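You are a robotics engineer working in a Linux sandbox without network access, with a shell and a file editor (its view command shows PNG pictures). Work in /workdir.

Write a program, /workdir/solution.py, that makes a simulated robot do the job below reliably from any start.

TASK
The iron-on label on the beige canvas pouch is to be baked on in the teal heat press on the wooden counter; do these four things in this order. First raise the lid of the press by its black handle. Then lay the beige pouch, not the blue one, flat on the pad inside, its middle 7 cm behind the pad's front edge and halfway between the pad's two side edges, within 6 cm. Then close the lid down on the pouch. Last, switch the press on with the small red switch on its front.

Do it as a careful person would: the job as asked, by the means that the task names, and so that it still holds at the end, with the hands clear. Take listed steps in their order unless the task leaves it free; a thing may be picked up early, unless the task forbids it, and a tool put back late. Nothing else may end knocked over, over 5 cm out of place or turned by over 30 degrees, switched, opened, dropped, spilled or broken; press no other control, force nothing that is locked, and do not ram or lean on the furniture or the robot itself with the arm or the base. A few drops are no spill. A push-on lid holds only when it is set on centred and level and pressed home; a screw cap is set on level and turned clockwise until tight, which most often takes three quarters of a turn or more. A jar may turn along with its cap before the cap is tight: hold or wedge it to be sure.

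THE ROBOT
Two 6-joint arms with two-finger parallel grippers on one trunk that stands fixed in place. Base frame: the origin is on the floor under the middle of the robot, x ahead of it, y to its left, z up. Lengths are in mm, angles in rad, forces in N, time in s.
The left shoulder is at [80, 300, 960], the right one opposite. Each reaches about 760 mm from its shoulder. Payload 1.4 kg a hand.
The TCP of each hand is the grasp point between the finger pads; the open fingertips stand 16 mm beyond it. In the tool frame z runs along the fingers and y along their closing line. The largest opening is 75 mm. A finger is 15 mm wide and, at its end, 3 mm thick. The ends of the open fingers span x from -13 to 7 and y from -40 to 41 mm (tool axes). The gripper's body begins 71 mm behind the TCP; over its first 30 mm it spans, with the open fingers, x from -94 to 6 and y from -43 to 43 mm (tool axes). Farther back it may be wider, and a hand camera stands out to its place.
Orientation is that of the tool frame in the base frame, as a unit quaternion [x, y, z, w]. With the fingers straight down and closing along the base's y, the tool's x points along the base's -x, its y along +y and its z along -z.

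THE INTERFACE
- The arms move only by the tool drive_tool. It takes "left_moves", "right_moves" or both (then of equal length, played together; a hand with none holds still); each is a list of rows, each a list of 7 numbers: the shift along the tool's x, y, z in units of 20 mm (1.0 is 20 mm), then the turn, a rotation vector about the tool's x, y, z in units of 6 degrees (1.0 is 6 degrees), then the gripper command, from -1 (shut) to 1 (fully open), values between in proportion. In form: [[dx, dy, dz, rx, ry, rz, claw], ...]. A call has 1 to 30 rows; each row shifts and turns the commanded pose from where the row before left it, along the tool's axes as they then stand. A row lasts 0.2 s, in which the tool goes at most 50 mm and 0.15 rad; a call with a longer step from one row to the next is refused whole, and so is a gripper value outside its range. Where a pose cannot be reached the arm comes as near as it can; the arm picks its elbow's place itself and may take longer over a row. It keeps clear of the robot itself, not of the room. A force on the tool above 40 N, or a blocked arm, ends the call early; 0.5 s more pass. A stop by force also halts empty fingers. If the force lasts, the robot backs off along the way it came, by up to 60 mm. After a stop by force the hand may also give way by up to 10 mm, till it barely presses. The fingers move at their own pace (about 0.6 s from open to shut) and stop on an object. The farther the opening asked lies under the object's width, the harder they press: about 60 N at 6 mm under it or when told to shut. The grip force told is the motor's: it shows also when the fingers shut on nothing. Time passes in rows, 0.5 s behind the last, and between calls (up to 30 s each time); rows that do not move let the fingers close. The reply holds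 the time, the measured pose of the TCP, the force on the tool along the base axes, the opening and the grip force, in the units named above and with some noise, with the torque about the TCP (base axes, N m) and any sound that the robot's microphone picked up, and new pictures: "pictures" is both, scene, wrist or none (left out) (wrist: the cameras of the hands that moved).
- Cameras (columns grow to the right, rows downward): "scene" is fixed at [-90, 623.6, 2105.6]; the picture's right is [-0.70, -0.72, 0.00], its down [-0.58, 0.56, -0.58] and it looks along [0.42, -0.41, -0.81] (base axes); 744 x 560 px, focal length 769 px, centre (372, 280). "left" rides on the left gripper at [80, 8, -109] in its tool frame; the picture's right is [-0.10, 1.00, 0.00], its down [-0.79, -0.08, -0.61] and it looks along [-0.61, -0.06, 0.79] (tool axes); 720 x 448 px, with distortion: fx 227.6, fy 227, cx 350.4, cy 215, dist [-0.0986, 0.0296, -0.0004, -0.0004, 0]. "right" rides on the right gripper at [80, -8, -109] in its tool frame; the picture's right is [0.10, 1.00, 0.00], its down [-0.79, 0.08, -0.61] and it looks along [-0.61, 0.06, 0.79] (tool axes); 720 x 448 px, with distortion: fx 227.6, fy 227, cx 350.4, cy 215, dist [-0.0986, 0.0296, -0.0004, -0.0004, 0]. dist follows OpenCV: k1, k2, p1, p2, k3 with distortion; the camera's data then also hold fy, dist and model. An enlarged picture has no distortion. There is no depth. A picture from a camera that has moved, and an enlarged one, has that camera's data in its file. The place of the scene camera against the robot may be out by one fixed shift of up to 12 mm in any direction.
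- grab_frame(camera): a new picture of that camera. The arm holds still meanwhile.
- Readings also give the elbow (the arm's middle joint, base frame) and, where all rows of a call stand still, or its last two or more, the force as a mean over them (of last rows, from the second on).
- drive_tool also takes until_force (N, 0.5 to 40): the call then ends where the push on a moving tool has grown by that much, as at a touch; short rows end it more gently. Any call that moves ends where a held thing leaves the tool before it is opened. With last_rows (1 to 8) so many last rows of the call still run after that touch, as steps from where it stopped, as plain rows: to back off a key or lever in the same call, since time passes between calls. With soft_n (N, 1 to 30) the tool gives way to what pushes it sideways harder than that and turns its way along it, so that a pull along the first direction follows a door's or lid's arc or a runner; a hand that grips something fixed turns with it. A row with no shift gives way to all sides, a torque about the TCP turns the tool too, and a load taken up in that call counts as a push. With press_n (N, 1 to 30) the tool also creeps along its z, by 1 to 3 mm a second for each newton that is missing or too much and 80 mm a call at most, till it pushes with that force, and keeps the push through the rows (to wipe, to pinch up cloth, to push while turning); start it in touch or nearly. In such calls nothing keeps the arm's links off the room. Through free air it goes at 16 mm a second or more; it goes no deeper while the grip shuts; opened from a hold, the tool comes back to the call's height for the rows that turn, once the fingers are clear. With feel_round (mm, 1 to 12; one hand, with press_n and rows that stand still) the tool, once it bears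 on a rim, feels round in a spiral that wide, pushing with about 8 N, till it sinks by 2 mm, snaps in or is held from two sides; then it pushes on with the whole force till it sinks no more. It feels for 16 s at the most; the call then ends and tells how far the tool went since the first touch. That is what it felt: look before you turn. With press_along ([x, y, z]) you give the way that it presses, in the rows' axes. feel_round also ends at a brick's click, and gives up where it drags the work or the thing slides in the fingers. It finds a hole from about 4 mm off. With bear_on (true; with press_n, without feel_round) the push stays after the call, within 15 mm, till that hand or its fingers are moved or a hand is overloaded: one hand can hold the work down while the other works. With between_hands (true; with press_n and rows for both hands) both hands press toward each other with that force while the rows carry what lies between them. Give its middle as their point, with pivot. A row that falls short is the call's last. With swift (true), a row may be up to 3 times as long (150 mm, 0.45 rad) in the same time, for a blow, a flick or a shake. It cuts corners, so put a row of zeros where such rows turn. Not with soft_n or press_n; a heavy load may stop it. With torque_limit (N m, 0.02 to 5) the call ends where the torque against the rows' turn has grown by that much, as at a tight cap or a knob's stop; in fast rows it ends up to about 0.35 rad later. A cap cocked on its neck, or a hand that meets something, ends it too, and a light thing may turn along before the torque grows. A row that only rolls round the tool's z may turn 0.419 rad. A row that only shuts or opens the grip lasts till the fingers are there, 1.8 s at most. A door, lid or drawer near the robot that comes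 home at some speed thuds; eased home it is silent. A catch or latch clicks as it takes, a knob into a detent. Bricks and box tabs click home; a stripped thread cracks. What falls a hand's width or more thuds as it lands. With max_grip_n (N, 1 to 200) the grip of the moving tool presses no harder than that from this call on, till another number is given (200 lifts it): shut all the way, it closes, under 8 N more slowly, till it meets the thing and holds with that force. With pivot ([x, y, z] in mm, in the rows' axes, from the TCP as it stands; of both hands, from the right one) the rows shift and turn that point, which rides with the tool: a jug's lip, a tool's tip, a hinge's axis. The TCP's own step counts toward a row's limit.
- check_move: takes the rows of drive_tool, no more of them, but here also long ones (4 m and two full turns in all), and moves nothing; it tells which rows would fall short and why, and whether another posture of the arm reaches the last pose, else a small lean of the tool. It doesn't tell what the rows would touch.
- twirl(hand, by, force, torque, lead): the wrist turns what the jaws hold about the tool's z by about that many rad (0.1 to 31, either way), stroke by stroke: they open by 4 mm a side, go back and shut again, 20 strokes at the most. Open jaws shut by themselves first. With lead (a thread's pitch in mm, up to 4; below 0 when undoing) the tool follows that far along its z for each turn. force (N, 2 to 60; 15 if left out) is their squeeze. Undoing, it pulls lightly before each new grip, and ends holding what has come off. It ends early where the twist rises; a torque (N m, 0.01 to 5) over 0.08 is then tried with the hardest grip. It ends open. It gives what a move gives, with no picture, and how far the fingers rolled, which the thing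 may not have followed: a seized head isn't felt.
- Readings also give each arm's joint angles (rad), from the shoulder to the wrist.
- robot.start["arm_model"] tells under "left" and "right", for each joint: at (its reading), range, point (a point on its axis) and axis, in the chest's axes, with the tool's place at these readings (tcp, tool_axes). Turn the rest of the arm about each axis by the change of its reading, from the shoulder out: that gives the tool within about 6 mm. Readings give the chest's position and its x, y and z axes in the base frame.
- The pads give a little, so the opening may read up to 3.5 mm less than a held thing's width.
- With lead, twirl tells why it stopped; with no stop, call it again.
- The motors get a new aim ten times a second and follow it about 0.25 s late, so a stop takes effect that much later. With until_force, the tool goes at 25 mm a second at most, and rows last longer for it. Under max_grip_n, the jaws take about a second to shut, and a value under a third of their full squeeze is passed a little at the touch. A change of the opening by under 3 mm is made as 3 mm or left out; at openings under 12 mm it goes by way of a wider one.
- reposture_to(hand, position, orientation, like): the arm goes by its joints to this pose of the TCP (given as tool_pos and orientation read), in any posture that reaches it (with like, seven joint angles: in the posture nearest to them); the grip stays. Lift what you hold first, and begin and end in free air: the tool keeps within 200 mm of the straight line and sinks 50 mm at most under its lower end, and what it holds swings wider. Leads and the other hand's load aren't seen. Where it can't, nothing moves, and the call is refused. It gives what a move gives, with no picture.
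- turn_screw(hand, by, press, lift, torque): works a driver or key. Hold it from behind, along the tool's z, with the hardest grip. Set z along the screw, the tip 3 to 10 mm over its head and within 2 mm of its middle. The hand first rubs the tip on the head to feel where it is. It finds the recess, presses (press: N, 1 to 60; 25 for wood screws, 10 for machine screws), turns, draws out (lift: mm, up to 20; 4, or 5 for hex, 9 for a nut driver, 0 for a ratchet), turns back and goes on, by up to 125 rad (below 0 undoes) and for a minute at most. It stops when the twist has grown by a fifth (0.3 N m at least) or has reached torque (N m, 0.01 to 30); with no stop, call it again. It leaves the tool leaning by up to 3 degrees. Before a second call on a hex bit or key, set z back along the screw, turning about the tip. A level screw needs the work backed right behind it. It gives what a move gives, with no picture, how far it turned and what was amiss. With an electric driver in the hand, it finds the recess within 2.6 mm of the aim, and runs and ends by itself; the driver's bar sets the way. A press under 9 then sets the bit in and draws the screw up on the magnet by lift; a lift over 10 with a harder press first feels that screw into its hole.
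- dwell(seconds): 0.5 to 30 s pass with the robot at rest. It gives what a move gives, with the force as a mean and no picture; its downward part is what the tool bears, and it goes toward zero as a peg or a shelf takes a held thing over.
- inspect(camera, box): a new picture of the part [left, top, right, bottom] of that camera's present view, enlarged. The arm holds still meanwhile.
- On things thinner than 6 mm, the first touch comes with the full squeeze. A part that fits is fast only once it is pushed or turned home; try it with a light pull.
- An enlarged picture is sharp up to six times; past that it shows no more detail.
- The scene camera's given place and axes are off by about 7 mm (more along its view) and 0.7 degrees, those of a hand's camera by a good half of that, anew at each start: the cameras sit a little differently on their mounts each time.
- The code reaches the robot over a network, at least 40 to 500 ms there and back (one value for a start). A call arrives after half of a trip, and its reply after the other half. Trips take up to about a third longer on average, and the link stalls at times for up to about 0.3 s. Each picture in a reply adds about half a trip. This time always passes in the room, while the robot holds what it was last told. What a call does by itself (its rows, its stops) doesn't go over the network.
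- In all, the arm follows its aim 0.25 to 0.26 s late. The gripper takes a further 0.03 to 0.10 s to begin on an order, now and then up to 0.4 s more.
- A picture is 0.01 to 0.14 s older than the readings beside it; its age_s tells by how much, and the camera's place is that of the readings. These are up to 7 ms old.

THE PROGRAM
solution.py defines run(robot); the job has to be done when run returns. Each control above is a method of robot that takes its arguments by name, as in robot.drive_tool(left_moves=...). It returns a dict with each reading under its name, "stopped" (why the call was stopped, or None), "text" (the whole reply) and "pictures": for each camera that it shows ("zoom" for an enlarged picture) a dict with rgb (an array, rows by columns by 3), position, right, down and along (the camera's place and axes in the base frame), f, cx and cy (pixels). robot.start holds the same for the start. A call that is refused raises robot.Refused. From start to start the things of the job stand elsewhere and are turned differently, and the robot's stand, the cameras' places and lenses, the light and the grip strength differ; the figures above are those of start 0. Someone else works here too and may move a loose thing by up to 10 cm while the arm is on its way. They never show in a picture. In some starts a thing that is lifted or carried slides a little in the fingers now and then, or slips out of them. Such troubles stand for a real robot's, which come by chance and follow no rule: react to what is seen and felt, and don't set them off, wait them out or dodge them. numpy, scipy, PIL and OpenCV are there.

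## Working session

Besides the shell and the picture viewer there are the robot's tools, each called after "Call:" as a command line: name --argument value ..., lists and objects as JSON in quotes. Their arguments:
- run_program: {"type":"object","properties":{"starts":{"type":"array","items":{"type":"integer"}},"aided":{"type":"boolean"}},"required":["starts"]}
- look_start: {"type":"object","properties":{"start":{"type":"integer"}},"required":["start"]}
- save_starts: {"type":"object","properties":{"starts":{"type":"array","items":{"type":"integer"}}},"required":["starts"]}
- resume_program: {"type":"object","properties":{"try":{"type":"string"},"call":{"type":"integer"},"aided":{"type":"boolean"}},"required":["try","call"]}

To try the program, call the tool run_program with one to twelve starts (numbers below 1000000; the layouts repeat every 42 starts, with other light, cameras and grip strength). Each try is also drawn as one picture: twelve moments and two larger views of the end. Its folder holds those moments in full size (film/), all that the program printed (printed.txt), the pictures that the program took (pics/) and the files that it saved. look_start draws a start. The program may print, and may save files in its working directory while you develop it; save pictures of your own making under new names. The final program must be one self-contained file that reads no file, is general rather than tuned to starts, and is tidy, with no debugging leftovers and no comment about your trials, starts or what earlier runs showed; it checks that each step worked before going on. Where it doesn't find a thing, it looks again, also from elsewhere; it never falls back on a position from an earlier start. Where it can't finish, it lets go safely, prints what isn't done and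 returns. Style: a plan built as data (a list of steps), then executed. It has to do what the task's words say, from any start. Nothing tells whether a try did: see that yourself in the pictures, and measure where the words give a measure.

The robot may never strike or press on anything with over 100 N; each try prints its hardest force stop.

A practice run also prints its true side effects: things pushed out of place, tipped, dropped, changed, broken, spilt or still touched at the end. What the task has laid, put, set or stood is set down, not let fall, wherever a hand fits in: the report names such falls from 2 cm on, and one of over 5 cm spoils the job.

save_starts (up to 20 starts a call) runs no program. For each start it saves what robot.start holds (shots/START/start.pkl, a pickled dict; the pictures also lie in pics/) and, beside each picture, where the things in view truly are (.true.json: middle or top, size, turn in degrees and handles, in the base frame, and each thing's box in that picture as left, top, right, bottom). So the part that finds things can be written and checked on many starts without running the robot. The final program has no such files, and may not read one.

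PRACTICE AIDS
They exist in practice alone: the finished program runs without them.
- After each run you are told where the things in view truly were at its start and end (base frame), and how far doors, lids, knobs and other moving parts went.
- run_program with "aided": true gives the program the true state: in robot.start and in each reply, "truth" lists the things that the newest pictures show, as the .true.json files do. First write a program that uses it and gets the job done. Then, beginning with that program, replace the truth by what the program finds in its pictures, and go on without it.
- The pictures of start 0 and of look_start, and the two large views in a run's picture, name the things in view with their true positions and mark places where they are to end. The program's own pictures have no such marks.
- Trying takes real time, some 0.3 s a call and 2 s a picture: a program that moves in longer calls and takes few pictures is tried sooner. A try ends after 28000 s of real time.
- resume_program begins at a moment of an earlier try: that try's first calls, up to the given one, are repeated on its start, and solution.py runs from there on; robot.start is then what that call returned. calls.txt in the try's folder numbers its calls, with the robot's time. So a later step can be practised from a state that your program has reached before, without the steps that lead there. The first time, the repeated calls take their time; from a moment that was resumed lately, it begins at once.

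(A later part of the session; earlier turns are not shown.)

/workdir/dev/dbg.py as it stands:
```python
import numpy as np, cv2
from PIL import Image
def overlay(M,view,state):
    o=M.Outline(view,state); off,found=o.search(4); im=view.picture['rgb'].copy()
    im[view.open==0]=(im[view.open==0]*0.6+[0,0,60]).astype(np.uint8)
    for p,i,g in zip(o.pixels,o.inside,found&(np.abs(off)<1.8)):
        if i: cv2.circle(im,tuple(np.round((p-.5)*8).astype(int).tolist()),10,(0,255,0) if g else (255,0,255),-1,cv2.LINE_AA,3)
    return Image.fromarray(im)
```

```bash
cd /workdir/dev && sed -n 480,940p main.py
```

```text
    """
    cell = 4.0
    us, vs = np.arange(*u_range, cell), np.arange(*v_range, cell)
    grid = np.stack(np.meshgrid(us, vs, [level], indexing="ij"), -1).reshape(-1, 3)
    pixels, inside = view.project(grid, correction_in(state))
    red, green, blue = (view.sample(view.rgb[..., k], pixels).reshape(len(us), -1) + 5 for k in range(3))
    usable = (inside.reshape(red.shape) & (red > 75) & (green < 1.12 * red) & (green > 0.62 * red)
              & (blue < 1.25 * red)).astype(np.float32)
    paleness = np.log(blue) - 0.75 * np.log(red)

    def moments(kernel):
        share, first, second = (cv2.filter2D(usable * paleness ** power, -1, kernel / kernel.sum(),
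                                             borderType=cv2.BORDER_CONSTANT) for power in range(3))
        mean = first / np.maximum(share, 1e-3)
        return share, mean, np.sqrt(np.maximum(second / np.maximum(share, 1e-3) - mean ** 2, 0))

    a, b = np.mgrid[-27:28, -27:28] * cell
    scores, yaws = [], np.arange(0, 90, 7.5)
    for cos, sin in zip(np.cos(np.radians(yaws)), np.sin(np.radians(yaws))):
        distance = np.maximum(np.abs(a * cos + b * sin), np.abs(b * cos - a * sin))
        inner = moments((distance < LABEL_HALF - 5).astype(np.float32))
        rim = moments(((distance > LABEL_HALF + 5) & (distance < POUCH_HALF[1] - 2)).astype(np.float32))
        seen = np.minimum(inner[0], rim[0]).clip(0)
        scores.append((seen > 0.35) * seen ** 0.5 * (inner[1] - rim[1]) / (inner[2] + rim[2] + 0.08))
    scores = np.array(scores)
    spots = []
    for _ in range(3):
        k, i, j = np.unravel_index(scores.argmax(), scores.shape)
        if scores[k, i, j] > 0.5:
            spots.append((scores[k, i, j], us[i], vs[j], yaws[k]))
        scores[:, max(i - 15, 0):i + 16, max(j - 15, 0):j + 16] = 0
    return spots


def rim_colours(view, state, yaw):
    """Going outward along yaw: the change of colour from label to rim, and where a short side ends.

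    None if too little of that side is in view.
    """
    centre, axes = pouch_pose({**state, "pouch_yaw": yaw})
    correction = correction_in(state)
    eye = view.pose(correction)[0]
    press = stacked(model(without_pouch(state)))
    colours, visible = [], True
    for distance in (LABEL_HALF - 9, POUCH_HALF[1] - 10, POUCH_HALF[1] + 8):
        strip = [(distance + a, b, POUCH_HALF[2]) for a in (-3, 0, 3) for b in range(-45, 46, 3)]
        points = centre + np.array(strip) @ axes.T
        pixels, inside = view.project(points, correction)
        visible = visible & inside & (first_hit(eye, points - eye, press)[0] > 0.99)
        colours.append(np.log(view.rgb[view.index(pixels)] + 5))
    return np.median(np.diff(colours, axis=0)[:, visible], axis=1) if visible.sum() > 20 else None


def pouch_yaw(view, state):
    """Which way the pouch's length runs, given its label; None unless a beige rim is seen round it."""
    steps = [[], []]
    for quarter in range(4):
        changes = rim_colours(view, state, state["pouch_yaw"] + 90 * quarter)
        if changes is not None:
            (red, _, blue), further = changes
            if -0.8 < red < -0.02 and -0.7 < blue - red < -0.08:
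                steps[quarter % 2].append(np.linalg.norm(further - 0.7 * further.mean()))
    if sum(map(len, steps)) < 3:
        return None
    least = [min(pair) for pair in steps]
    if max(least) < 1.7 * min(least) + 0.005:
        return None
    return state["pouch_yaw"] + 90 * np.argmin(least)


def pouch_spread(shift, angle):
    return {"pouch_u": shift, "pouch_v": shift, "pouch_yaw": angle}


def shows_label(match, least):
    label = match.good[match.names == "label"]
    return label.sum() >= max(least, 0.6 * len(label))


def find_pouch(view, state, spread):
    """A match with the beige pouch on the counter or on the pad, or None."""
    state = without_pouch(state)
    surfaces = [(0.0, (state["edge"] - 80, 520), (-800, 200))]
    if state["lid"] > 20:
        surfaces.append((PAD_TOP, (PAD_FRONT - 90, PAD_BACK + 20), (-220, 220)))
    spots = [(*spot, level) for level, *ranges in surfaces
             for spot in label_spots(view, state, level + 2 * POUCH_HALF[2], *ranges)]
    for _, u, v, yaw, level in sorted(spots, reverse=True):
        guess = {**state, **dict(zip(POUCH_KEYS, (u, v, level + POUCH_HALF[2], yaw)))}
        prior = {key: value for key, value in guess.items() if key not in CAMERA_KEYS}
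        match = refine(view, guess, prior, {**spread, **pouch_spread(40, 15)}, (12, 9, 7, 5, 4))
        match.state["pouch_yaw"] = pouch_yaw(view, match.state) if shows_label(match, 20) else None
        if match.state["pouch_yaw"] is not None:
            return match
    return None


# -------------------------------------------------------------------------------------- arms

class Chain:
    """An arm's six joints in the press's frame, from the robot's own model of them."""

    def __init__(self, start, hand, origin, frame):
        data = start["arm_model"][hand]
        chest = frame.T @ np.array(start["chest axes"]).T
        offset = (np.array(start["chest position"]) - origin) @ frame
        self.moving = [k for k, (low, high) in enumerate(data["range"]) if high > low]
        self.home = np.array(data["at"])[self.moving]
        self.low, self.high = np.array(data["range"])[self.moving].T
        self.points = offset + np.array(data["point"])[self.moving] @ chest.T
        self.axes = np.array([unit(chest @ data["axis"][k]) for k in self.moving])
        self.tcp = offset + chest @ data["tcp"]
        self.tool = Rotation.from_matrix(chest @ np.array(data["tool_axes"]).T).as_matrix()
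        self.straight = self.home[2] - angle_about(self.axes[1], *np.diff(self.points[1:4], axis=0))

    def forward(self, joints):
        """The tool's pose, and each joint's axis as a point and a direction."""
        spin, shift, points, axes = np.eye(3), np.zeros(3), [], []
        for point, axis, angle in zip(self.points, self.axes, joints - self.home):
            points.append(shift + spin @ point)
            axes.append(spin @ axis)
            spin = spin @ turn(axis, angle)
            shift = points[-1] - spin @ point
        return (shift + spin @ self.tcp, spin @ self.tool), np.array(points), np.array(axes)

    def give(self, joints, force):
        """How far the aims must lie beyond the soft joints for the tool to push with a force (N)."""
        (position, _), points, axes = self.forward(joints)
        return np.cross(axes, position - points) @ force / 1000 / STIFFNESS

    def inverse(self, position, axes):
        """The joint angles for a pose, elbow up, or None if it is too far away."""
        at, about, across = self.points, self.axes, self.axes[1]
        wrist_home = at[5] + about[5] * ((at[4] - at[5]) @ about[5])
        spin = axes @ self.tool.T
        wrist = position + spin @ (wrist_home - self.tcp)
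        swing = angle_about(about[0], wrist_home - at[0], wrist - at[0])
        back = turn(about[0], -swing)
        wrist, pointing = at[0] + back @ (wrist - at[0]), back @ spin @ about[5]
        yaw = ((np.arcsin(np.clip(pointing @ across, -1, 1)) - np.arcsin(about[5] @ across))
               * np.sign(np.cross(about[4], about[5]) @ across))
        tilt = angle_about(across, turn(about[4], yaw) @ about[5], pointing)
        span = wrist - turn(across, tilt) @ (wrist_home - at[3]) - at[1]
        upper, fore = at[2] - at[1], at[3] - at[2]
        cosine = (span @ span - upper @ upper - fore @ fore) / (2 * np.linalg.norm(upper) * np.linalg.norm(fore))
        if abs(cosine) > 1:
            return None
        elbow = np.arccos(cosine) - angle_about(across, upper, fore)
        lift = angle_about(across, upper + turn(across, elbow) @ fore, span)
        rest = (turn(across, tilt) @ turn(about[4], yaw)).T @ back @ spin
        roll = angle_about(about[5], about[4], rest @ about[4])
        joints = self.home + [swing, lift, elbow, tilt - lift - elbow, yaw, roll]
        middle = (self.low + self.high) / 2
        return (joints - middle + np.pi) % (2 * np.pi) - np.pi + middle

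    def margin(self, joints):
        """How far (rad) the joints are from their stops, and elbow and wrist from lining up."""
        to_stops = np.minimum(joints - self.low, self.high - joints)
        return min(to_stops.min(), to_stops[4] - 0.1, joints[2] - self.straight - 0.25)


class Arm:
    """One arm. Its poses are true ones: the readings with the correction that its camera found."""

    def __init__(self, cell, hand):
        self.cell, self.hand = cell, hand
        self.chain = Chain(cell.robot.start, hand, cell.origin, cell.frame)
        self.shift, self.spin, self.doubt = np.zeros(3), np.eye(3), 18.0
        outward = np.sign(self.chain.axes[0] @ W) * (1 if hand == "left" else -1)
        self.parked = PARKED * [outward, 1, 1, 1, 1, 1]
        self.aim, self.aim_is_exact = self.joints, False
        self.opening = FULL_OPENING
        self.load = None
        self.way_back = None

    def read(self, name):
        return self.cell.readings[f"{self.hand}_{name}"]

    @property
    def joints(self):
        return np.array(self.read("joint angles"))[self.chain.moving]

    @property
    def pose(self):
        position = (np.array(self.read("tool_pos")) - self.cell.origin) @ self.cell.frame
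        axes = self.cell.frame.T @ Rotation.from_quat(self.read("orientation")).as_matrix()
        return position + self.shift, self.spin @ axes

    def pose_at(self, joints):
        position, axes = self.chain.forward(joints)[0]
        return position + self.shift, self.spin @ axes

    def solve(self, pose, margin=0.02):
        joints = self.chain.inverse(pose[0] - self.shift, self.spin.T @ pose[1])
        return joints if joints is not None and self.chain.margin(joints) > margin else None

    def is_near(self, pose, distance, angle):
        position, axes = self.pose
        return (np.linalg.norm(pose[0] - position) < distance
                and np.linalg.norm(rotation_vector(axes.T @ pose[1])) < np.radians(angle))

    def spheres(self, joints, opening, tips=True):
        """Spheres that cover the arm from its elbow on: their centres as read and in truth, and radii."""
        (position, axes), at, _ = self.chain.forward(joints)
        wrist = at[5] + axes[:, 2] * ((at[4] - at[5]) @ axes[:, 2])
        links = np.vstack([np.linspace(at[2], at[3], 6), wrist, wrist + 1.8 * (at[4] - wrist)])
        hand = np.vstack(gripper_hulls(opening) + [[(85, 0, -113), (40, 0, -120), (-44, 0, -135)]])
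        radii = np.r_[np.full(len(links), 44), np.zeros(len(hand) - 3), 24, 15, 35]
        keep = np.r_[np.full(len(links), True), tips | (hand[:, 2] < -70) | (hand[:, 0] < -45)]
        offsets = np.vstack([links - position, hand @ axes.T])[keep]
        return position + offsets, position + self.shift + offsets @ self.spin.T, radii[keep]

    def room(self, joints, opening, boxes, tips=True):
        """The gap between the arm and the nearest box, or the robot's trunk."""
        as_read, centres, radii = self.spheres(joints, opening, tips)
        return (np.minimum(distances(centres, boxes), distances(as_read, self.cell.trunk)) - radii).min()

    def aims(self, poses, step, pushes=None):
        """The joints' aims that take the tool through poses, step (mm) at a time, pushing as given (N).

        A joint sticks until its aim leads it by its slack, so each is led the way it is to go.
        """
        last, joints, force = self.pose, self.joints, np.zeros(3)
        lead, aims = np.clip(self.aim - joints, -MOST_LEAD, MOST_LEAD), []
        for pose, push in zip(poses, np.zeros((len(poses), 3)) if pushes is None else pushes):
            way = between(last, pose, step, min(0.13, step / 120), 6 * np.linalg.norm(push - force) / step)
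            for last, force in zip(way, np.linspace(force, push, len(way) + 1)[1:]):
                target = self.solve(last, margin=-0.2)
                if target is None:
                    raise Setback(f"the {self.hand} arm does not reach that far")
                lead = np.clip(lead + 10 * (target - joints), np.minimum(lead, -SLACK), np.maximum(lead, SLACK))
                joints = target
                aim = joints + lead + self.chain.give(joints, force)
                aims.append(np.clip(aim, self.chain.low + 0.005, self.chain.high - 0.005))
        return aims

    def drive(self, aims, **options):
        """Play the joints' aims as rows; why the arm stopped, or None."""
        rows, last = [], self.chain.forward(self.aim)[0]
        claw = 2 * self.opening / FULL_OPENING - 1
        for aim in aims:
            for position, axes in between(last, self.chain.forward(aim)[0], 48, 0.14):
                row = [*(position - last[0]) @ last[1] / 20, *np.degrees(rotation_vector(last[1].T @ axes)) / 6, claw]
                rows.append((np.round(row, 5).tolist(), aim))
                last = position, axes
        for first in range(0, len(rows), 30):
            moves, goals = zip(*rows[first:first + 30])
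            reply = self.cell.call("drive_tool", **{f"{self.hand}_moves": list(moves)}, **options)
            self.aim = self.joints if reply["stopped"] else goals[-1]
            self.aim_is_exact &= not reply["stopped"] and "out of reach" not in reply["text"]
            if reply["stopped"]:
                return reply["stopped"]
        return None

    def settle(self):
        """Rows count from the commanded pose, which a stop leaves in doubt: set it to where the tool is."""
        if not self.aim_is_exact:
            self.aim = self.joints
            reply = self.cell.call("reposture_to", hand=self.hand, position=self.read("tool_pos"),
                                   orientation=self.read("orientation"), like=self.read("joint angles"))
            self.aim_is_exact = not reply["stopped"]

    def follow(self, poses, step=25, pushes=None):
        stopped = self.drive(self.aims(poses, step, pushes))
        if stopped:
            raise Setback(stopped)

    def push(self, force, step):
        """Build up a force (N) where the tool is; a stop against what holds it is no fault."""
        self.drive(self.aims([self.pose], step, [force]))

    def reach(self, pose, step=12, tolerance=2.5):
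        """Go straight to a pose, then make up for what the soft joints left out."""
        for size in (step, 2, 2, 2):
            self.settle()
            self.follow([pose], size)
            if self.is_near(pose, tolerance, 1.5):
                return
        if not self.is_near(pose, tolerance + 9, 5):
            raise Setback(f"the {self.hand} hand does not get there")

    def grip(self, opening, force=200):
        self.opening = opening
        for _ in range(2):
            if not self.drive([self.aim], max_grip_n=force):
                break

    def route(self, goal, opening):
        """Joint angles along a free way to a goal: the direct one, or one by way of a tucked arm."""
        start = self.joints
        boxes = self.cell.obstacles(self.cell.state, [arm for arm in self.cell.arms if arm is not self])
        ends = [(self.pose_at(joints)[0], self.room(joints, opening, boxes)) for joints in (start, goal)]

        def is_free(joints):
            position = self.pose_at(joints)[0]
            wanted = min(30, *(room + 0.15 * np.linalg.norm(position - end) for end, room in ends))
            return self.room(joints, opening, boxes) > wanted - 3

        random = np.random.default_rng(0)
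        ways = [[start, goal]]
        for share in np.repeat(np.linspace(0.1, 1, 10), 25):
            vias = []
            for end in (start, goal):
                tucked = np.r_[end[0], PARKED[1:5], end[5]]
                via = end + share * random.uniform(0, 1.3, 6) * (tucked - end) + random.normal(0, 0.25 * share, 6)
                vias.append(np.clip(via, self.chain.low + 0.1, self.chain.high - 0.1))
            ways.append([start, *vias, goal])
        for way in sorted(ways, key=lambda way: np.linalg.norm(np.diff(way, axis=0), axis=1).sum()):
            path = np.vstack([np.linspace(a, b, int(np.abs(b - a).max() / 0.06) + 2)[1:]
                              for a, b in zip(way, way[1:])])
            if all(map(is_free, path[::5])) and all(map(is_free, path)):
                return path
        raise Setback(f"the {self.hand} arm has no free way")

    def travel(self, goal, opening):
        self.settle()
        path = self.route(goal, max(opening, self.opening))
        self.opening = opening
        self.follow([self.pose_at(joints) for joints in path], 42)

    def is_parked(self):
        return np.abs(self.joints - self.parked).max() < 0.3

    def park(self):
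        if not self.is_parked():
            self.travel(self.parked, self.opening)

    def let_go(self):
        """Put down what the hand holds, open it and draw it back from the work."""
        if self.way_back is None:
            return
        (poses, opening, retreat), self.way_back = self.way_back, None
        if self.read("width") > EMPTY:
            self.drive(self.aims(poses, 12))
        self.grip(opening)
        self.load = None
        position, axes = self.pose
        self.drive(self.aims([(position + shift, axes) for shift in retreat], 14))


# -------------------------------------------------------------------------------------- cell

Move = namedtuple("Move", "cost arm opening poses lids", defaults=[None])


class Cell:
    """The robot, and what it knows of the press and the pouch."""

    def __init__(self, robot):
        self.robot, self.readings, self.clicks = robot, dict(robot.start), 0
        self.origin, self.frame = self.locate_press()
        self.trunk = stacked([block(*corners, -self.origin @ self.frame, self.frame.T) for corners in TRUNK])
        self.arms = [Arm(self, hand) for hand in ("left", "right")]
        self.tried = Counter()
        self.state = {"lid": 0.0, "switch": 0.0, "edge": -70.0}
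        view = self.view("scene")
        fit = refine(view, self.state, self.state, camera_spread(10, 1), (7, 5, 4, 3)).state
        self.scene_correction = {key: fit[key] for key in CAMERA_KEYS}
        fit["edge"] = scan(view, fit, "edge", np.arange(-160, -20, 2.0))
        self.state["edge"] = refine(view, fit, fit, {"edge": 5}, (4, 3)).state["edge"]
        self.survey()

    def call(self, control, **arguments):
        reply = getattr(self.robot, control)(**arguments)
        self.readings.update(reply)
        self.clicks += "click" in reply["text"]
        return reply

    def picture(self, camera):
        return self.call("grab_frame", camera=camera)["pictures"][camera]

    def locate_press(self):
        """Seek the press with each camera, raising the hands between the rounds."""
        for _ in range(3):
            for camera in ("scene", "left", "right"):
                found = find_press(self.picture(camera))
                if found:
                    return found
            rise = {f"{hand}_moves": [[*Rotation.from_quat(self.readings[f"{hand}_orientation"]).inv()
                                       .apply([-0.3, 0, 1]).tolist(), 0, 0, 0, 1]] * 4 for hand in ("left", "right")}
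            self.call("drive_tool", **rise)
        raise Setback("the press is not to be seen")

    def view(self, camera, arm=None):
        picture = self.picture(camera)
        eye, axes = (picture["position"] - self.origin) @ self.frame, self.frame.T @ camera_axes(picture)
        if arm is None:
            return View(picture, eye, axes, MIDDLE)
        position, tool = arm.pose
        view = View(picture, position + arm.spin @ (eye + arm.shift - position), arm.spin @ axes, position)
        for hull in gripper_hulls(arm.read("width")) + ([] if arm.load is None else [arm.load]):
            view.hide(position + hull @ tool.T)
        return view

    def survey(self):
        """Measure lid and pouch with the scene camera; whether it saw the pouch."""
        view = self.view("scene")
        state = {**without_pouch(self.state), **self.scene_correction}
        state["lid"] = scan(view, state, "lid", [state["lid"], *np.arange(0, 58, 2.0)])
        match = refine(view, state, state, {"lid": 2}, (5, 4, 3))
        if match.good[np.isin(match.names, ("lid", "leg", "bar"))].sum() >= 22:
            self.state["lid"] = match.state["lid"]
        held = any(arm.load is not None for arm in self.arms)
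        match = None if held else find_pouch(view, {**state, "lid": self.state["lid"]}, {})
        if match:
            self.state.update({key: match.state[key] for key in POUCH_KEYS})
        return match is not None

    def look(self, arm):
        """Measure with the scene camera and the hand's: the hand's true pose, lid, switch and pouch."""
        seen = self.survey()
        view = self.view(arm.hand, arm)
        spread = {**camera_spread(arm.doubt, arm.doubt / 4), "lid": 0.7}
        if seen:
            match = register(view, self.state, {**spread, **pouch_spread(2.5, 1)})
        else:
            match = register(view, without_pouch(self.state), spread)
            found = None if arm.load is not None else find_pouch(view, match.state, spread)
            if found is None and "pouch_u" in self.state:
                kept = refine(view, {**self.state, **match.state}, self.state,
                              {**spread, **pouch_spread(3, 1.5)}, (9, 7, 5, 4))
                found = kept if shows_label(kept, 12) else None
            match = found or match
        if match.weights @ match.good < max(25, 0.35 * match.weights.sum()):
            raise Setback(f"the {arm.hand} hand's picture does not show the press clearly")
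        correction = correction_in(match.state)
        arm.shift = arm.shift + correction[:3]
        arm.spin = Rotation.from_rotvec(np.radians(correction[3:])).as_matrix() @ arm.spin
        arm.doubt = 10.0
        self.state = {key: value for key, value in match.state.items() if key not in CAMERA_KEYS}
        return view, match

    def obstacles(self, state, arms=()):
        """The press, the counter, room for what else stands on it, and the given arms."""
        edge = state["edge"]
        boxes = model(state) + [
            block((edge, -2000, -900), (700, 2000, 0)),
            block((edge + 30, 230, 0), (700, 2000, 140)),
            block((edge, -2000, 0), (700, -490, 25)),
        ]
        for arm in arms:
            _, centres, radii = arm.spheres(arm.joints, arm.opening)
            boxes += [block(centre - 45, centre + 45) for centre in [*centres[radii > 0], arm.pose[0]]]
        return stacked(boxes)

    def choose(self, plan, keys):
        """Of the moves that plan makes from the keys, the one that suits an arm best: (cost, key, move)."""
        best, scenery = (np.inf, None, None), {}
        moves = [(move.cost + self.tried[plan.__name__, key], key, move)
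                 for key in keys for move in [plan(*key)] if move]
        for cost, key, move in sorted(moves, key=lambda entry: entry[0]):
            if cost >= best[0]:
                break
            arm, postures = move.arm, []
            for pose in move.poses:
                postures.append(arm.solve(pose))
                if postures[-1] is None:
                    break
            if postures[-1] is None:
                continue
            margin = min(map(arm.chain.margin, postures))
```

```bash
cd /workdir/dev && sed -n 940,1360p main.py
```

```text
            margin = min(map(arm.chain.margin, postures))
            cost += 4 * max(0, 1 - margin / 0.35) ** 2 + 0.15 * np.abs(postures[0] - arm.joints).max()
            cost += 0 if arm.is_near(move.poses[0], 60, 10) else 1
            if cost >= best[0]:
                continue
            room = np.inf
            for joints, lid in zip(postures, move.lids or [self.state["lid"]] * len(postures)):
                if lid not in scenery:
                    scenery[lid] = self.obstacles({**without_pouch(self.state), "lid": lid})
                room = min(room, arm.room(joints, move.opening, scenery[lid], tips=False))
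            cost += 4 * max(0, 1 - room / 25) ** 2
            if room > 4 and cost < best[0]:
                best = cost, key, move
        return best

    def approach(self, plan, keys):
        """Take a hand to the viewpoint of the best move and look; choose again until the choice stands.

        Until that hand has looked, a move that seems a little too far may yet be within reach.
        """
        def nearer(*key):
            move = plan(*key)
            return move and move._replace(poses=[shifted(pose, 35 * unit(move.arm.chain.points[1] - pose[0]))
                                                 for pose in move.poses])

        looked = None
        for _ in range(4):
            _, key, move = self.choose(plan, keys)
            if move is None and looked is None:
                _, key, move = self.choose(nearer, keys)
            if move is None:
                raise Setback("no arm can reach it")
            if move.arm is looked and move.arm.is_near(move.poses[0], 60, 10):
                self.tried[plan.__name__, key] += 0.4
                return key, move
            for arm in self.arms:
                if arm is not move.arm:
                    arm.park()
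            try:
                move.arm.travel(move.arm.solve(move.poses[0]), move.opening)
                self.look(move.arm)
            except Setback:
                self.tried[plan.__name__, key] += 2
                raise
            looked = move.arm
        raise Setback("the view keeps changing")

    def pouch(self):
        if "pouch_u" not in self.state:
            raise Setback("the pouch is not where it was")
        return pouch_pose(self.state)


# ------------------------------------------------------------------------------------- steps

def shifted(pose, shift):
    return pose[0] + shift, pose[1]


def backed(pose, distance):
    return shifted(pose, -distance * pose[1][:, 2])


def swing_lid(cell, targets):
    """Take the handle between the jaws and lead it round the hinge to one of the angles, best the first."""
    way = np.sign(targets[0] - cell.state["lid"])
    depth = 4 if way > 0 else 9

    def on_bar(lid, side, yaw, pitch, tipping, v):
        axes = turn(V, np.radians(tipping * lid / LID_AIMS[0])) @ tool_axes(pitch, yaw, side, across=V)
        return bar_at(lid) + v * V + depth * axes[:, 2], axes

    def handle(arm, target, side, yaw, pitch, tipping, v):
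        lids = np.linspace(cell.state["lid"], target, 4)
        poses = [on_bar(lid, side, yaw, pitch, tipping, v) for lid in lids]
        cost = (((targets[0] - target) / 1.8) ** 2 + (yaw / 45) ** 2 + (v / 50) ** 2
                + (LID_AIMS[0] - tipping) / 60 + ((pitch - 15) / 30) ** 2)
        return Move(cost, arm, 56, [backed(poses[0], 90), *poses, backed(poses[-1], 80)], [lids[0], *lids, lids[-1]])

    def tangent(lid):
        return way * unit(np.cross(V, bar_at(lid) - HINGE))

    def lid_in_hand():
        return np.degrees(angle_about(V, BAR - HINGE, arm.pose[0] - offset - HINGE))

    def lead_to(end, step):
        lids = np.linspace(lid_in_hand(), end, 8)
        error = arm.pose[0] - on_bar(lids[0], *grip)[0]
        arm.follow([shifted(on_bar(lid, *grip), error) for lid in lids], step,
                   [LID_DRAG * tangent(lid) for lid in lids])

    keys = list(itertools.product(cell.arms, targets, (1, -1), range(-45, 46, 15), (0, 10, 20, 30),
                                  (-40, -20, 0, 20), (-25, 0, 25)))
    key, move = cell.approach(handle, keys)
    arm, target, *grip = key
    arm.reach(backed(move.poses[1], 45), tolerance=5)
    cell.look(arm)
    if way < 0 and cell.state["lid"] > LID_OPEN and "pouch_u" in cell.state and not pouch_is_laid(cell, GOAL_ALLOWED):
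        raise Undone("the pouch has been moved")
    move = handle(*key)
    arm.way_back = [], move.opening, [-75 * move.poses[1][1][:, 2]]
    arm.reach(move.poses[1], step=8, tolerance=4)
    arm.grip(0, force=20)
    if abs(arm.read("width") - BAR_WIDTH) > 6:
        raise Setback("the handle is not between the fingers")
    offset = arm.pose[0] - bar_at(cell.state["lid"])
    if way > 0:
        for force in CATCH_FORCES:
            if lid_in_hand() < 3:
                arm.push(force * (tangent(0) + 0.4 * U), 12)
        if lid_in_hand() < 3:
            raise Setback("the lid does not come free")
    arm.way_back = [], move.opening, [-75 * move.poses[-1][1][:, 2]]
    if way > 0:
        lead_to((lid_in_hand() + target) / 2, 20)
        lead_to(target, 14)
    else:
        for lid in (28, 8):
            if lid_in_hand() > lid:
                lead_to(lid, 20)
        lead_to(target, 5)
        arm.push(SHUTTING_FORCE * tangent(0), 5)
    arm.push(np.zeros(3), 20)
    cell.state["lid"] = lid_in_hand()
    arm.let_go()
    cell.look(arm)


def search_pouch(cell):
    """If the pouch is not in view, clear the view; then look from above, part by part of the counter."""
    if "pouch_u" not in cell.state:
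        clear_hands(cell)
    for spot in SEARCH_SPOTS:
        def gaze(arm, side, yaw, pitch, distance):
            pose = np.array(spot, float), tool_axes(pitch, yaw, side)
            return Move(((pitch - 45) / 20) ** 2 + (distance / 300), arm, 0,
                        [shifted(backed(pose, distance), -40 * pose[1][:, 0])])

        if "pouch_u" in cell.state:
            return
        cell.approach(gaze, list(itertools.product(cell.arms, (1, -1), range(-60, 61, 20), (30, 45, 60), (220, 300))))
    cell.pouch()


def slide_pouch(cell, destination):
    """Press the shut fingers on the pouch's middle and slide it along what it lies on."""
    def stroke(arm, side, yaw, pitch):
        centre, _ = cell.pouch()
        axes = tool_axes(pitch, yaw, side)
        touch = centre + (POUCH_HALF[2] + 2) * W - axes @ (-3, 0, FINGER_TIP), axes
        end = shifted(touch, np.r_[destination - centre[:2], 0])
        cost = ((pitch - 59) / 20) ** 2 + (yaw / 70) ** 2
        return Move(cost, arm, 0, [shifted(backed(touch, 100), 50 * W), touch, end, shifted(backed(end, 100), 50 * W)])

    level = cell.state["pouch_w"]
    key, move = cell.approach(stroke, list(itertools.product(cell.arms, (1, -1), range(-60, 61, 15), SLIDE_PITCHES)))
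    arm = move.arm
    arm.reach(shifted(move.poses[1], 30 * W), step=20, tolerance=6)
    before = cell.pouch()[0]
    cell.look(arm)
    if np.linalg.norm(cell.pouch()[0] - before) > 15 or cell.state["pouch_w"] != level:
        raise Setback("the pouch has been moved")
    _, touch, end, away = stroke(*key).poses
    arm.way_back = [], 0, [60 * W]
    arm.reach(shifted(touch, 10 * W))
    press, none = -SLIDE_PRESS * W, np.zeros(3)
    arm.follow([touch, touch, end, end, shifted(end, 25 * W)], 7,
               [none, press, press + SLIDE_DRAG * unit(end[0] - touch[0]), none, none])
    arm.way_back = None
    arm.follow([away])
    cell.look(arm)


def pinch_pose(centre, axes, edge, side, yaw, pitch, v):
    """Jaws round the part of a pouch that overhangs the counter, and how far they overlap it."""
    tool = tool_axes(pitch, yaw, side)
    ahead = turn(W, np.radians(yaw)) @ U
    corners = np.array([(-13, 0, FINGER_TIP), (7, 0, FINGER_TIP)]) @ tool.T
    position = np.array([edge - EDGE_GAP - corners[:, 0].max(), centre[1] + v, centre[2]])
    local, backward = (position + corners - centre) @ axes[:, :2], -ahead @ axes[:, :2]
    if (np.abs(local) > POUCH_HALF[:2] - 8).any():
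        return None, 0
    overlap = ((POUCH_HALF[:2] - np.sign(backward) * local) / np.maximum(np.abs(backward), 1e-6)).min()
    far_end = (centre - position) @ ahead + np.abs(ahead @ axes) @ POUCH_HALF
    return (position + far_end * np.tan(np.radians(pitch)) * W, tool), overlap


def laying_poses(hold, side, yaw, pitch):
    """Above and on the pad for a pouch held at `hold` (tool axes), and how far it stays short of the goal."""
    tool = tool_axes(pitch, yaw, side)
    tips = np.array([(-13, 0, FINGER_TIP), (7, 0, FINGER_TIP)]) @ tool[0]
    u, v = GOAL - tool[:2] @ hold
    short = max(0, u + tips.max() + PAD_GAP - PAD_FRONT)
    w = PAD_TOP + POUCH_HALF[2] + (hold[2] + POUCH_HALF[0]) * np.sin(np.radians(pitch))
    down = np.array([u - short, v, w]), tool
    free = np.array([u - short, v, PAD_TOP + POUCH_HALF[2] + 4]), tool
    return [shifted(down, CARRY_HEIGHT * W), down, free, shifted(free, -90 * turn(W, np.radians(yaw)) @ U)], short


def best_laying(cell, arm, side, hold):
    def laying(yaw, pitch):
        poses, short = laying_poses(hold, side, yaw, pitch)
        return Move((short / 30) ** 2 + (pitch / 5) ** 2 + (yaw / 90) ** 2, arm, 34, poses)

    return cell.choose(laying, list(itertools.product(range(-60, 61, 10), (0, 4, 8))))


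def pinching(cell, centre, arm, side, yaw, pitch, v):
    """The move that takes a pouch lying at centre by its overhang and lifts it over the counter."""
    pose, overlap = pinch_pose(centre, cell.pouch()[1], cell.state["edge"], side, yaw, pitch, v)
    if not 20 < overlap < 66:
        return None
    hold = (centre - pose[0]) @ tool_axes(0, yaw, side)
    cost = (max(0, 32 - overlap) / 8) ** 2 + (pitch / 5) ** 2 + (hold[0] / 45) ** 2 + (yaw / 60) ** 2
    lifts = [shifted(pose, shift) for shift in ((0, 0, 15), (25, 0, 45), (60, 0, PAD_TOP + CARRY_HEIGHT))]
    return Move(cost, arm, 40, [shifted(backed(pose, 45), 120 * W), backed(pose, overlap + 20), pose, *lifts])


def carry_pouch(cell, pinch, keys):
    """Pinch the pouch's overhang, carry it over counter and press, and set it down on the pad."""
    key, move = cell.approach(pinch, keys)
    arm, side = key[:2]
    arm.reach(shifted(move.poses[1], 65 * W), step=20, tolerance=8)
    cell.look(arm)
    move = pinch(*key)
    if move is None:
        raise Setback("the pouch no longer overhangs there")
    _, before, at, *lifts = move.poses
    centre, axes = cell.pouch()
    level = np.r_[1, 1, 0] * (at[0] - centre) + centre - at[0]
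    arm.reach(shifted(before, level))
    arm.way_back = [], move.opening, [before[0] - at[0]]
    arm.reach(shifted(at, level), step=8)
    arm.reach(at)
    arm.grip(0)
    if not EMPTY < arm.read("width") < 10:
        raise Setback("the pouch is not between the fingers")
    position, tool = arm.pose
    flat = tool_axes(0, np.degrees(np.arctan2(tool[1, 2], tool[0, 2])), side)
    hold = (centre - position) @ flat * (1, 0, 1)
    arm.load = hold + np.array(list(itertools.product((-1, 1), repeat=3))) * POUCH_HALF @ axes.T @ flat
    cell.state = without_pouch(cell.state)
    arm.way_back = [lifts[0], at], move.opening, [before[0] - at[0]]
    _, _, laying = best_laying(cell, arm, side, hold)
    if laying is None:
        raise Setback("the pad is out of reach")
    arm.follow(lifts, 12)
    arm.way_back = [*lifts[::-1], at], move.opening, [before[0] - at[0]]
    above, down, free, clear = laying.poses
    arm.reach(above, step=20, tolerance=6)
    cell.look(arm)
    if arm.read("width") < EMPTY:
        raise Setback("the pouch has slipped out")
    arm.reach(above, tolerance=4)
    arm.way_back = [down], laying.opening, [free[0] - down[0], clear[0] - down[0]]
    arm.reach(down, step=6, tolerance=4)
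    arm.let_go()
    arm.follow([shifted(arm.pose, 90 * W)])
    cell.look(arm)


def move_pouch(cell):
    """Bring the pouch one stage on: to the counter's edge, from there to the pad, there to the goal."""
    if cell.state["lid"] < LID_OPEN - 6:
        raise Undone("the lid has come down")
    search_pouch(cell)
    centre, axes = cell.pouch()
    if centre[2] > PAD_TOP:
        slide_pouch(cell, GOAL)
        return
    nominal = np.array([0, 0, 65.0])
    extra = {(arm, side): best_laying(cell, arm, side, nominal)[0] for arm in cell.arms for side in (1, -1)}
    keys = [(*grip, *rest) for grip in extra if extra[grip] < np.inf
            for rest in itertools.product(range(-45, 46, 15), (0, 4, 8), range(-75, 76, 15))]

    def pinch_from(spot, arm, side, *rest):
        move = pinching(cell, cell.pouch()[0] if spot is None else np.array(spot), arm, side, *rest)
        if move is None:
            return None
        sliding = 0 if spot is None else (SLIDE_COST + np.linalg.norm(spot - centre) / 100
                                          + (cell.state["edge"] + SAFE_INSIDE[0] - spot[0]) / 20)
        return move._replace(cost=move.cost + extra[arm, side] + sliding)

    def pinch(*key):
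        return pinch_from(None, *key)

    across = np.abs(axes[1]) @ POUCH_HALF
    spots = [(cell.state["edge"] + inside, v, centre[2])
             for inside in SAFE_INSIDE for v in np.arange(-175 - across, -470 + across, -25)]
    _, key, _ = cell.choose(pinch_from, [(spot, *key) for spot in [None, *spots] for key in keys])
    if key is None:
        raise Setback("no arm can take the pouch")
    if key[0] is None:
        carry_pouch(cell, pinch, keys)
    else:
        slide_pouch(cell, np.array(key[0][:2]))


def read_switch(cell, arm):
    view, match = cell.look(arm)
    scores = [Outline(view, {**match.state, "switch": angle}).agreement(correction_in(match.state), 3)
              for angle in (0.0, SWITCH_ON)]
    if abs(scores[1] - scores[0]) > 2:
        cell.state["switch"] = SWITCH_ON * np.argmax(scores)


def flip_switch(cell):
    """Slip the lower fingertip under the switch's lever and lift it."""
    opening = 64

    def shovel(arm, side, yaw, pitch):
        axes = tool_axes(pitch, yaw, side)
        tip = axes @ (-3, 0, FINGER_TIP) - (opening / 2 + 3) * np.sign(axes[2, 1]) * axes[:, 1]
        under = np.array([-7 - 10 * abs(np.sin(np.radians(yaw))), SWITCH_PIVOT[1], 5]) - tip, axes
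        ahead = turn(W, np.radians(yaw)) @ U
        cost = ((pitch - 22) / 6) ** 2 + (yaw / 20) ** 2
        return Move(cost, arm, opening, [shifted(under, 35 * W - 70 * ahead), shifted(under, -32 * ahead), under,
                                         shifted(under, 24 * W)])

    key, move = cell.approach(shovel, list(itertools.product(cell.arms, (1, -1), range(-30, 31, 10), (18, 22, 26))))
    arm, (back, before, under, _) = move.arm, move.poses
    arm.reach(shifted(before, 8 * W))
    read_switch(cell, arm)
    if switch_is_on(cell):
        arm.follow([back])
        return
    arm.reach(before, tolerance=2.5)
    arm.way_back = [], opening, [(back[0] - under[0]) * (1, 1, 0)]
    arm.reach(under, step=6, tolerance=3.5)
    clicks = cell.clicks
    for lift in SWITCH_LIFTS:
        if cell.clicks == clicks:
            arm.follow([shifted(under, lift * W)], 4, [SWITCH_FORCE * W])
    arm.let_go()
    read_switch(cell, arm)


def clear_hands(cell):
    for arm in cell.arms:
        arm.let_go()
    for arm in cell.arms:
        arm.park()
    cell.survey()


def lid_is_open(cell):
    return cell.state["lid"] > LID_OPEN


def pouch_is_laid(cell, tolerance=GOAL_AIMED):
    if "pouch_u" not in cell.state:
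        return False
    centre, _ = cell.pouch()
    return centre[2] > PAD_TOP and np.linalg.norm(centre[:2] - GOAL) < tolerance


def lid_is_shut(cell):
    return cell.state["lid"] < LID_SHUT


def switch_is_on(cell):
    return cell.state["switch"] == SWITCH_ON


def hands_are_clear(cell):
    return all(arm.is_parked() for arm in cell.arms)


Step = namedtuple("Step", "name is_done act attempts")

PLAN = [
    Step("raise the lid", lid_is_open, partial(swing_lid, targets=LID_AIMS), 5),
    Step("lay the beige pouch on the pad", pouch_is_laid, move_pouch, 14),
    Step("close the lid", lid_is_shut, partial(swing_lid, targets=(0.0,)), 5),
    Step("switch the press on", switch_is_on, flip_switch, 6),
    Step("take the hands away", hands_are_clear, clear_hands, 3),
]


def carry_out(cell, step):
    """Attempt a step until it is seen to be done; whether it is."""
    troubled = False
    for _ in range(step.attempts):
        try:
            if troubled:
                troubled = False
                clear_hands(cell)
            if step.is_done(cell):
                return True
            step.act(cell)
        except (Setback, cell.robot.Refused) as reason:
            print(f"{step.name}: {reason}; looking again")
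            troubled = True
    return step.is_done(cell)


def execute(cell, plan):
    """Carry out the steps in their order, going back to one that has come undone; those left undone."""
    done, returns = 0, 3
    while done < len(plan) and returns >= 0:
        try:
            if not carry_out(cell, plan[done]):
                break
            done += 1
        except Undone as reason:
            print(f"{plan[done].name}: {reason}; going back a step")
            done, returns = done - 1, returns - 1
    return plan[done:-1] + ([] if carry_out(cell, plan[-1]) else plan[-1:])


def run(robot):
    try:
        left = execute(Cell(robot), PLAN)
    except (Setback, robot.Refused) as reason:
        print(f"stopping: {reason}")
        left = PLAN
    print("not done: " + ", ".join(step.name for step in left) if left else "all steps are done")
```

```bash
cd /workdir/dev && cat wrap.py lg.sh sm.sh fake.py; cat t21.py; ls; ls ../runs | tail -30
```

```text
"""development wrapper: logs around main.py"""
import sys, time, functools, traceback
sys.path.insert(0,'/workdir/dev')
sys.modules.pop('main',None)
import numpy as np, main as M
from dbg import overlay
np.set_printoptions(precision=1,suppress=True,linewidth=220)
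LOG=open('log.txt','w') if not getattr(sys,'offline',0) else sys.stdout
def log(*a): print(*a,file=LOG,flush=True)
def fmt(x):
    if isinstance(x,M.Arm): return x.hand
    if isinstance(x,(tuple,list)): return '('+' '.join(fmt(y) for y in x)+')'
    if isinstance(x,(float,np.floating)): return '%.1f'%x
    return str(x)
def st(s): return ' '.join('%s=%.1f'%(k.replace('pouch_','p'),v) for k,v in s.items() if k not in M.CAMERA_KEYS and k!='edge')
N=[0]; TR={}
def truth(cell):
    out=''
    for t in cell.readings.get('truth') or []:
        if t['name']=='heat press lid':
            TR['lid']=t['now']; v=M.unit(t['axis']); u=np.array([v[1],-v[0],0]); TR['A']=np.column_stack([u,v,M.W]); TR['O']=np.array(t['pivot'])-TR['A']@M.HINGE
    for t in cell.readings.get('truth') or []:
        if t['name']=='heat press power switch': TR['sw']=t['now']
        if t['name']=='canvas pouch' and 'O' in TR:
            c=(np.array(t['centre'])-TR['O'])@TR['A']
            if abs(c[0]-387)>15: out+=' pouch %s yaw %.0f tilt %s'%(c,(t['yaw']-np.degrees(np.arctan2(TR['A'][1,0],TR['A'][0,0])))%180,t['tilt'])
    return (' | TRUE lid %s sw %s'%(TR.get('lid'),TR.get('sw'))+out) if TR else ''
_call=M.Cell.call
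def call(self,control,**kw):
    N[0]+=1; r=_call(self,control,**kw)
    ex=[l for l in r['text'].split('\n') if not l.startswith(('left_','right_','time_s','chest','stops so far')) and 'joints allow' not in l and l.strip()]
    if ex and control!='grab_frame': log('     #%d'%N[0],[e[:200] for e in ex])
    return r
M.Cell.call=call
_aims=M.Arm.aims
def aims(self,poses,*a,**k):
    self.target=poses[-1] if poses else None; return _aims(self,poses,*a,**k)
M.Arm.aims=aims
_drive=M.Arm.drive
def drive(self,aims,**kw):
    r=_drive(self,aims,**kw); p,R=self.pose; t=getattr(self,'target',None) or (p,R); self.target=None
    log('  #%d %s t=%.0f %s p'%(N[0],self.hand[0],self.cell.readings['time_s'],sys._getframe(1).f_code.co_name[:4]+'/'+sys._getframe(2).f_code.co_name[:6]),p,'err',p-t[0],np.degrees(M.rotation_vector(R@t[1].T)),'w',self.read('width'),'F',np.round(self.read('contact_force')),'lead',np.degrees(self.aim-self.joints),'m %.2f'%self.chain.margin(self.joints),truth(self.cell))
    return r
M.Arm.drive=drive
_settle=M.Arm.settle
def settle(self):
    if self.aim_is_exact: return
    p0=self.pose; j0=self.joints; f=self.pose_at(j0); t0=self.cell.readings['time_s']
    _settle(self); p,R=self.pose
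    log('  SETTLE #%d'%N[0],self.hand,'dt %.1f'%(self.cell.readings['time_s']-t0),'moved',p-p0[0],np.degrees(M.rotation_vector(R@p0[1].T)),'dj',np.degrees(self.joints-j0),'fk-read',f[0]-p0[0],np.degrees(M.rotation_vector(f[1]@p0[1].T)))
M.Arm.settle=settle
_look=M.Cell.look
def look(self,arm):
    try: view,m=_look(self,arm)
    except M.Setback as e: log('LOOK FAILED',N[0],e); raise
    log('LOOK #%d'%N[0],arm.hand,'d',M.correction_in(m.state),'tot',arm.shift,np.degrees(M.rotation_vector(arm.spin)),'good %.0f/%.0f'%(m.weights@m.good,m.weights.sum()),'label %d/%d'%(m.good[m.names=='label'].sum(),(m.names=='label').sum()),st(self.state),truth(self))
    if not getattr(sys,'offline',0): overlay(M,view,m.state).save('ov%03d.jpg'%N[0],quality=85)
    return view,m
M.Cell.look=look
_survey=M.Cell.survey
def survey(self):
    r=_survey(self); log('  survey #%d'%N[0],r,st(self.state),truth(self)); return r
M.Cell.survey=survey
_choose=M.Cell.choose
def choose(self,plan,keys):
    t=time.process_time(); r=_choose(self,plan,keys); log('CHOOSE',plan.__name__,'%.2f'%r[0],fmt(r[1]),r[2] and 'base %.2f margin %.2f'%(r[2].cost,min(r[2].arm.chain.margin(r[2].arm.solve(p)) for p in r[2].poses)),'cpu %.1f'%(time.process_time()-t)); return r
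M.Cell.choose=choose
_co=M.carry_out
def co(cell,step):
    log('=====',step.name); return _co(cell,step)
M.carry_out=co
def pr(*a): print(*a); log('!!!',*a)
M.print=pr
def run(robot):
    try: M.run(robot)
    except Exception: log(traceback.format_exc()); raise
#!/bin/bash
# usage: lg.sh run from to
sed 's/ | TRUE/ |/; s/ switch=0.0//; s/ sw -0.0//; s/ tilt 0//; s/\[ */[/g; s/  */ /g; s/ pw=3.0//' /workdir/runs/$1/log.txt | grep -v 'CHOOSE laying\|survey #' | sed -n "${2:-1},${3:-999}p" | cut -c1-${4:-200}
#!/bin/bash
# short summary of the logs of one run_program call: sm.sh 017
for d in /workdir/runs/$1_*; do echo "--- $(basename $d): $(grep -o 't=[0-9]*' $d/log.txt | tail -1) $(grep -c 'CHOOSE stroke' $d/log.txt | awk '{print $1/2}') slides, blocked $(grep -c 'was blocked' $d/log.txt), $(grep -o 'pouch \[.*' $d/log.txt | tail -1) $(grep -o 'TRUE lid.* sw [-0-9.]*' $d/log.txt | tail -1)"; grep -h '^!!!\|stopped\|out of reach\|FAILED\|Error\|thud' $d/log.txt | grep -v 'was blocked\|all steps are done' | cut -c1-170; done
"""offline kinematic stand-in: perfect arms, no pictures; checks planning only"""
import sys; sys.offline=1
import pickle, json, numpy as np, io
import wrap; M=wrap.M
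from scipy.spatial.transform import Rotation as Rot
class Refused(Exception): pass
class Fake:
    Refused=Refused
    def __init__(s,i):
        s.start=pickle.load(open(f'/workdir/shots/{i}/start.pkl','rb')); s.r=dict(s.start); d={}
        for c in ('left','right','scene'):
            for x in json.load(open(f'/workdir/shots/{i}/pics/000_{c}.true.json'))['things']:
                if x['name']!='canvas pouch' or c=='scene': d[x['name']]=x
        l=d['heat press lid']; v=M.unit(l['axis']); u=np.array([v[1],-v[0],0]); s.O=np.array(l['handles'][0])+30*u-170*M.W; s.A=np.column_stack([u,v,M.W])
        p=d['canvas pouch']; s.pouch=(np.array(p['centre'])-s.O)@s.A; s.yaw=p['yaw']-np.degrees(np.arctan2(u[1],u[0])); s.lid=0.; s.sw=0.
        s.ch={h:M.Chain(s.start,h,np.zeros(3),np.eye(3)) for h in ('left','right')}; s.t=0; s.hold=None
    def drive_tool(s,**kw):
        for h in ('left','right'):
            rows=kw.get(h+'_moves')
            if not rows: continue
            p=np.array(s.r[h+'_tool_pos']); R=Rot.from_quat(s.r[h+'_orientation']).as_matrix(); c=s.ch[h]; arm=[a for a in s.cell.arms if a.hand==h][0]
            for r in rows:
                assert np.linalg.norm(r[:3])*20<=50 and np.radians(6*np.linalg.norm(r[3:6]))<=0.15
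                p0=p; p=p+R@r[:3]*20; R=R@Rot.from_rotvec(np.radians(6*np.array(r[3:6]))).as_matrix(); s.t+=0.2
                q=c.inverse(p,R)
                if q is None or c.margin(q)<-0.1: print('   ***** out of reach',h,q)
                P=(p-s.O)@s.A+arm.shift; RR=arm.spin@s.A.T@R; tip=P+16*RR[:,2]; w=(r[6]+1)*37.5
                if w<1:
                    if s.hold is None and np.linalg.norm((P-M.bar_at(s.lid))*[1,0,1])<22 and abs(P[1])<60: s.hold=('bar',np.linalg.norm(0))
                    elif s.hold is None and abs(RR[2,2])<0.3 and abs(P[2]-s.pouch[2])<30 and np.linalg.norm(P-s.pouch)<140 and s.r[h+'_width']>30: s.hold=('pouch',(s.pouch-P)@RR,s.yaw-np.degrees(np.arctan2(RR[1,2],RR[0,2])))
                    elif s.hold is None and tip[2]<s.pouch[2]-10 and np.linalg.norm(tip-s.pouch)<70 and abs(RR[2,2])>0.4: s.pouch=s.pouch+((p-p0)@s.A)*[1,1,0]
                elif s.hold:
                    if s.hold[0]=='pouch': s.pouch[2]=78 if s.pouch[1]>-140 else 3
                    s.hold=None
                if s.hold and s.hold[0]=='bar': s.lid=max(0,np.degrees(M.angle_about(M.V,M.BAR-M.HINGE,P-M.HINGE)))
                if s.hold and s.hold[0]=='pouch': s.pouch=P+RR@s.hold[1]; s.yaw=s.hold[2]+np.degrees(np.arctan2(RR[1,2],RR[0,2]))
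                if abs(w-64)<1 and abs(P[1]+120)<30 and P[0]>-25 and P[2]>55 and P[2]<80: s.sw=40.
                s.r[h+'_width']=w if not s.hold else (19 if s.hold[0]=='bar' else 3.5)
            j=np.array(s.r[h+'_joint angles']); j[c.moving]=q
            s.r.update({h+'_tool_pos':p.tolist(),h+'_orientation':Rot.from_matrix(R).as_quat().tolist(),h+'_joint angles':j.tolist()})
        s.t+=0.7
        return {**s.r,'stopped':None,'text':'','time_s':s.t}
Fake.reposture_to=lambda s,**k:{**s.r,'stopped':None,'text':'','time_s':s.t}
def init(self,robot):
    self.robot,self.readings,self.clicks=robot,dict(robot.start),0; self.origin,self.frame=robot.O,robot.A; robot.cell=self
    self.trunk=M.stacked([M.block(*c,-self.origin@self.frame,self.frame.T) for c in M.TRUNK])
    self.arms=[M.Arm(self,h) for h in ('left','right')]; self.tried=M.Counter(); self.survey()
    rng=np.random.default_rng(SEED); self.err={h:rng.normal(size=6)*[14,9,9,3,3,2] for h in ('left','right')}
def survey(self):
    r=self.robot; self.state={'lid':r.lid,'switch':r.sw,'edge':-70.}
    if not (r.hold and r.hold[0]=='pouch'): self.state.update(zip(M.POUCH_KEYS,[*r.pouch,r.yaw]))
def look(self,arm,*a,**k):
    e=self.err[arm.hand]; arm.shift=e[:3]; arm.spin=Rot.from_rotvec(np.radians(e[3:])).as_matrix(); self.survey(); wrap.log('LOOK',wrap.st(self.state))
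M.Cell.__init__=init; M.Cell.survey=survey; M.Cell.look=look; M.read_switch=lambda cell,arm: cell.survey(); SEED=0
if __name__=='__main__':
    for i in sys.argv[1:]:
        SEED=int(i); print('######## start',i); f=Fake(int(i)%42); M.run(f); print('time',f.t)
import pickle,numpy as np,collections
np.set_printoptions(precision=1,suppress=True,linewidth=200)
L=pickle.load(open('corr.pkl','rb')); r=np.pi/180
G=collections.defaultdict(list)
for e in L:
    e['J']=np.vstack([np.cross(e['ax'],e['P']-e['pts']).T*r,e['ax'].T]); G[e['run']].append(e)
def run(sj,sb,st,noise,both):
    out=[];info=[]
    for g in G.values():
        for i,e in enumerate(g):
            mine=[x for x in g[:i] if x['hand']==e['hand']]
            if e['good']<0.6: continue
            if mine and np.abs(e['q']-mine[-1]['q']).max()<0.5: continue
            if not mine: continue
            def F(x):
                own=np.hstack([x['J']*sj,np.vstack([x['T'],np.zeros((3,3))])*st]); z=0*own
                return np.hstack([*( (own,z) if x['hand']==e['hand'] else (z,own)),np.eye(6,3)*sb])
            use=g[:i] if both else mine
            A=np.vstack([F(x)/noise[:,None] for x in use]); y=np.concatenate([x['c']/noise for x in use])
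            s=np.linalg.solve(A.T@A+np.eye(A.shape[1]),A.T@y); dq=s[:6]*sj
            out.append(e['c']-mine[-1]['c']-(e['J']-mine[-1]['J'])@dq); info.append((e['run'],e['n'],len(mine)))
    X=np.array(out); few=np.array([k[2]<=3 for k in info]); n=np.linalg.norm(X[:,:3],axis=1)
    print(both,sj,sb,st,noise[[0,3]],'mm',np.percentile(n,[50,90,99,100]),'few looks',np.percentile(n[few],[50,90,100]),'w',np.abs(X[:,2]).max().round(1),'deg',np.percentile(np.linalg.norm(X[:,3:],axis=1),[50,90,99]))
N=lambda a,b:np.r_[[a]*3,[b]*3]
for both in (0,1):
    run(np.zeros(6),11,3.5,N(2.5,.6),both)
    run(np.array([.6,.3,.3,3,1.5,3]),11,3.5,N(2.5,.6),both)
    run(np.array([.6,.3,.3,3,1.5,3]),11,0,N(2.5,.6),both)
    run(np.array([.6,.3,.3,3,1.5,3]),11,0,N(4,.6),both)
    run(np.array([.6,.5,.5,3,2,3]),12,0,N(4,1),both)
__pycache__
body.pkl
calib.pkl
calib.py
corr.pkl
dbg.py
ex_slide.py
f1.txt
f2.txt
fake.py
hyp.npy
kin.py
lg.sh
lib.py
looks.pkl
main.py
main_v1.py
main_v2.py
mkset.py
model.py
mont.py
part1_old.py
reach.py
rp.py
sm.sh
t1.py
t10.py
t11.py
t12.py
t13.pkl
t13.py
t14.py
t15.py
t16.py
t17.py
t18.py
t19.py
t2.py
t20.py
t21.py
t3.py
t4.py
t5.py
t6.py
t7.py
t8.py
t9.py
v1.png
vis.py
wrap.py
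wrap_sol.bak
023_start15
023_start6
024_start13
024_start14
024_start22
025_start21
025_start23
025_start24
025_start25
025_start26
025_start27
025_start28
025_start29
025_start30
025_start31
025_start32
025_start33
026_start33
027_start25
027_start3
027_start32
027_start33
027_start34
027_start35
027_start36
027_start37
027_start38
027_start39
027_start40
027_start41
```

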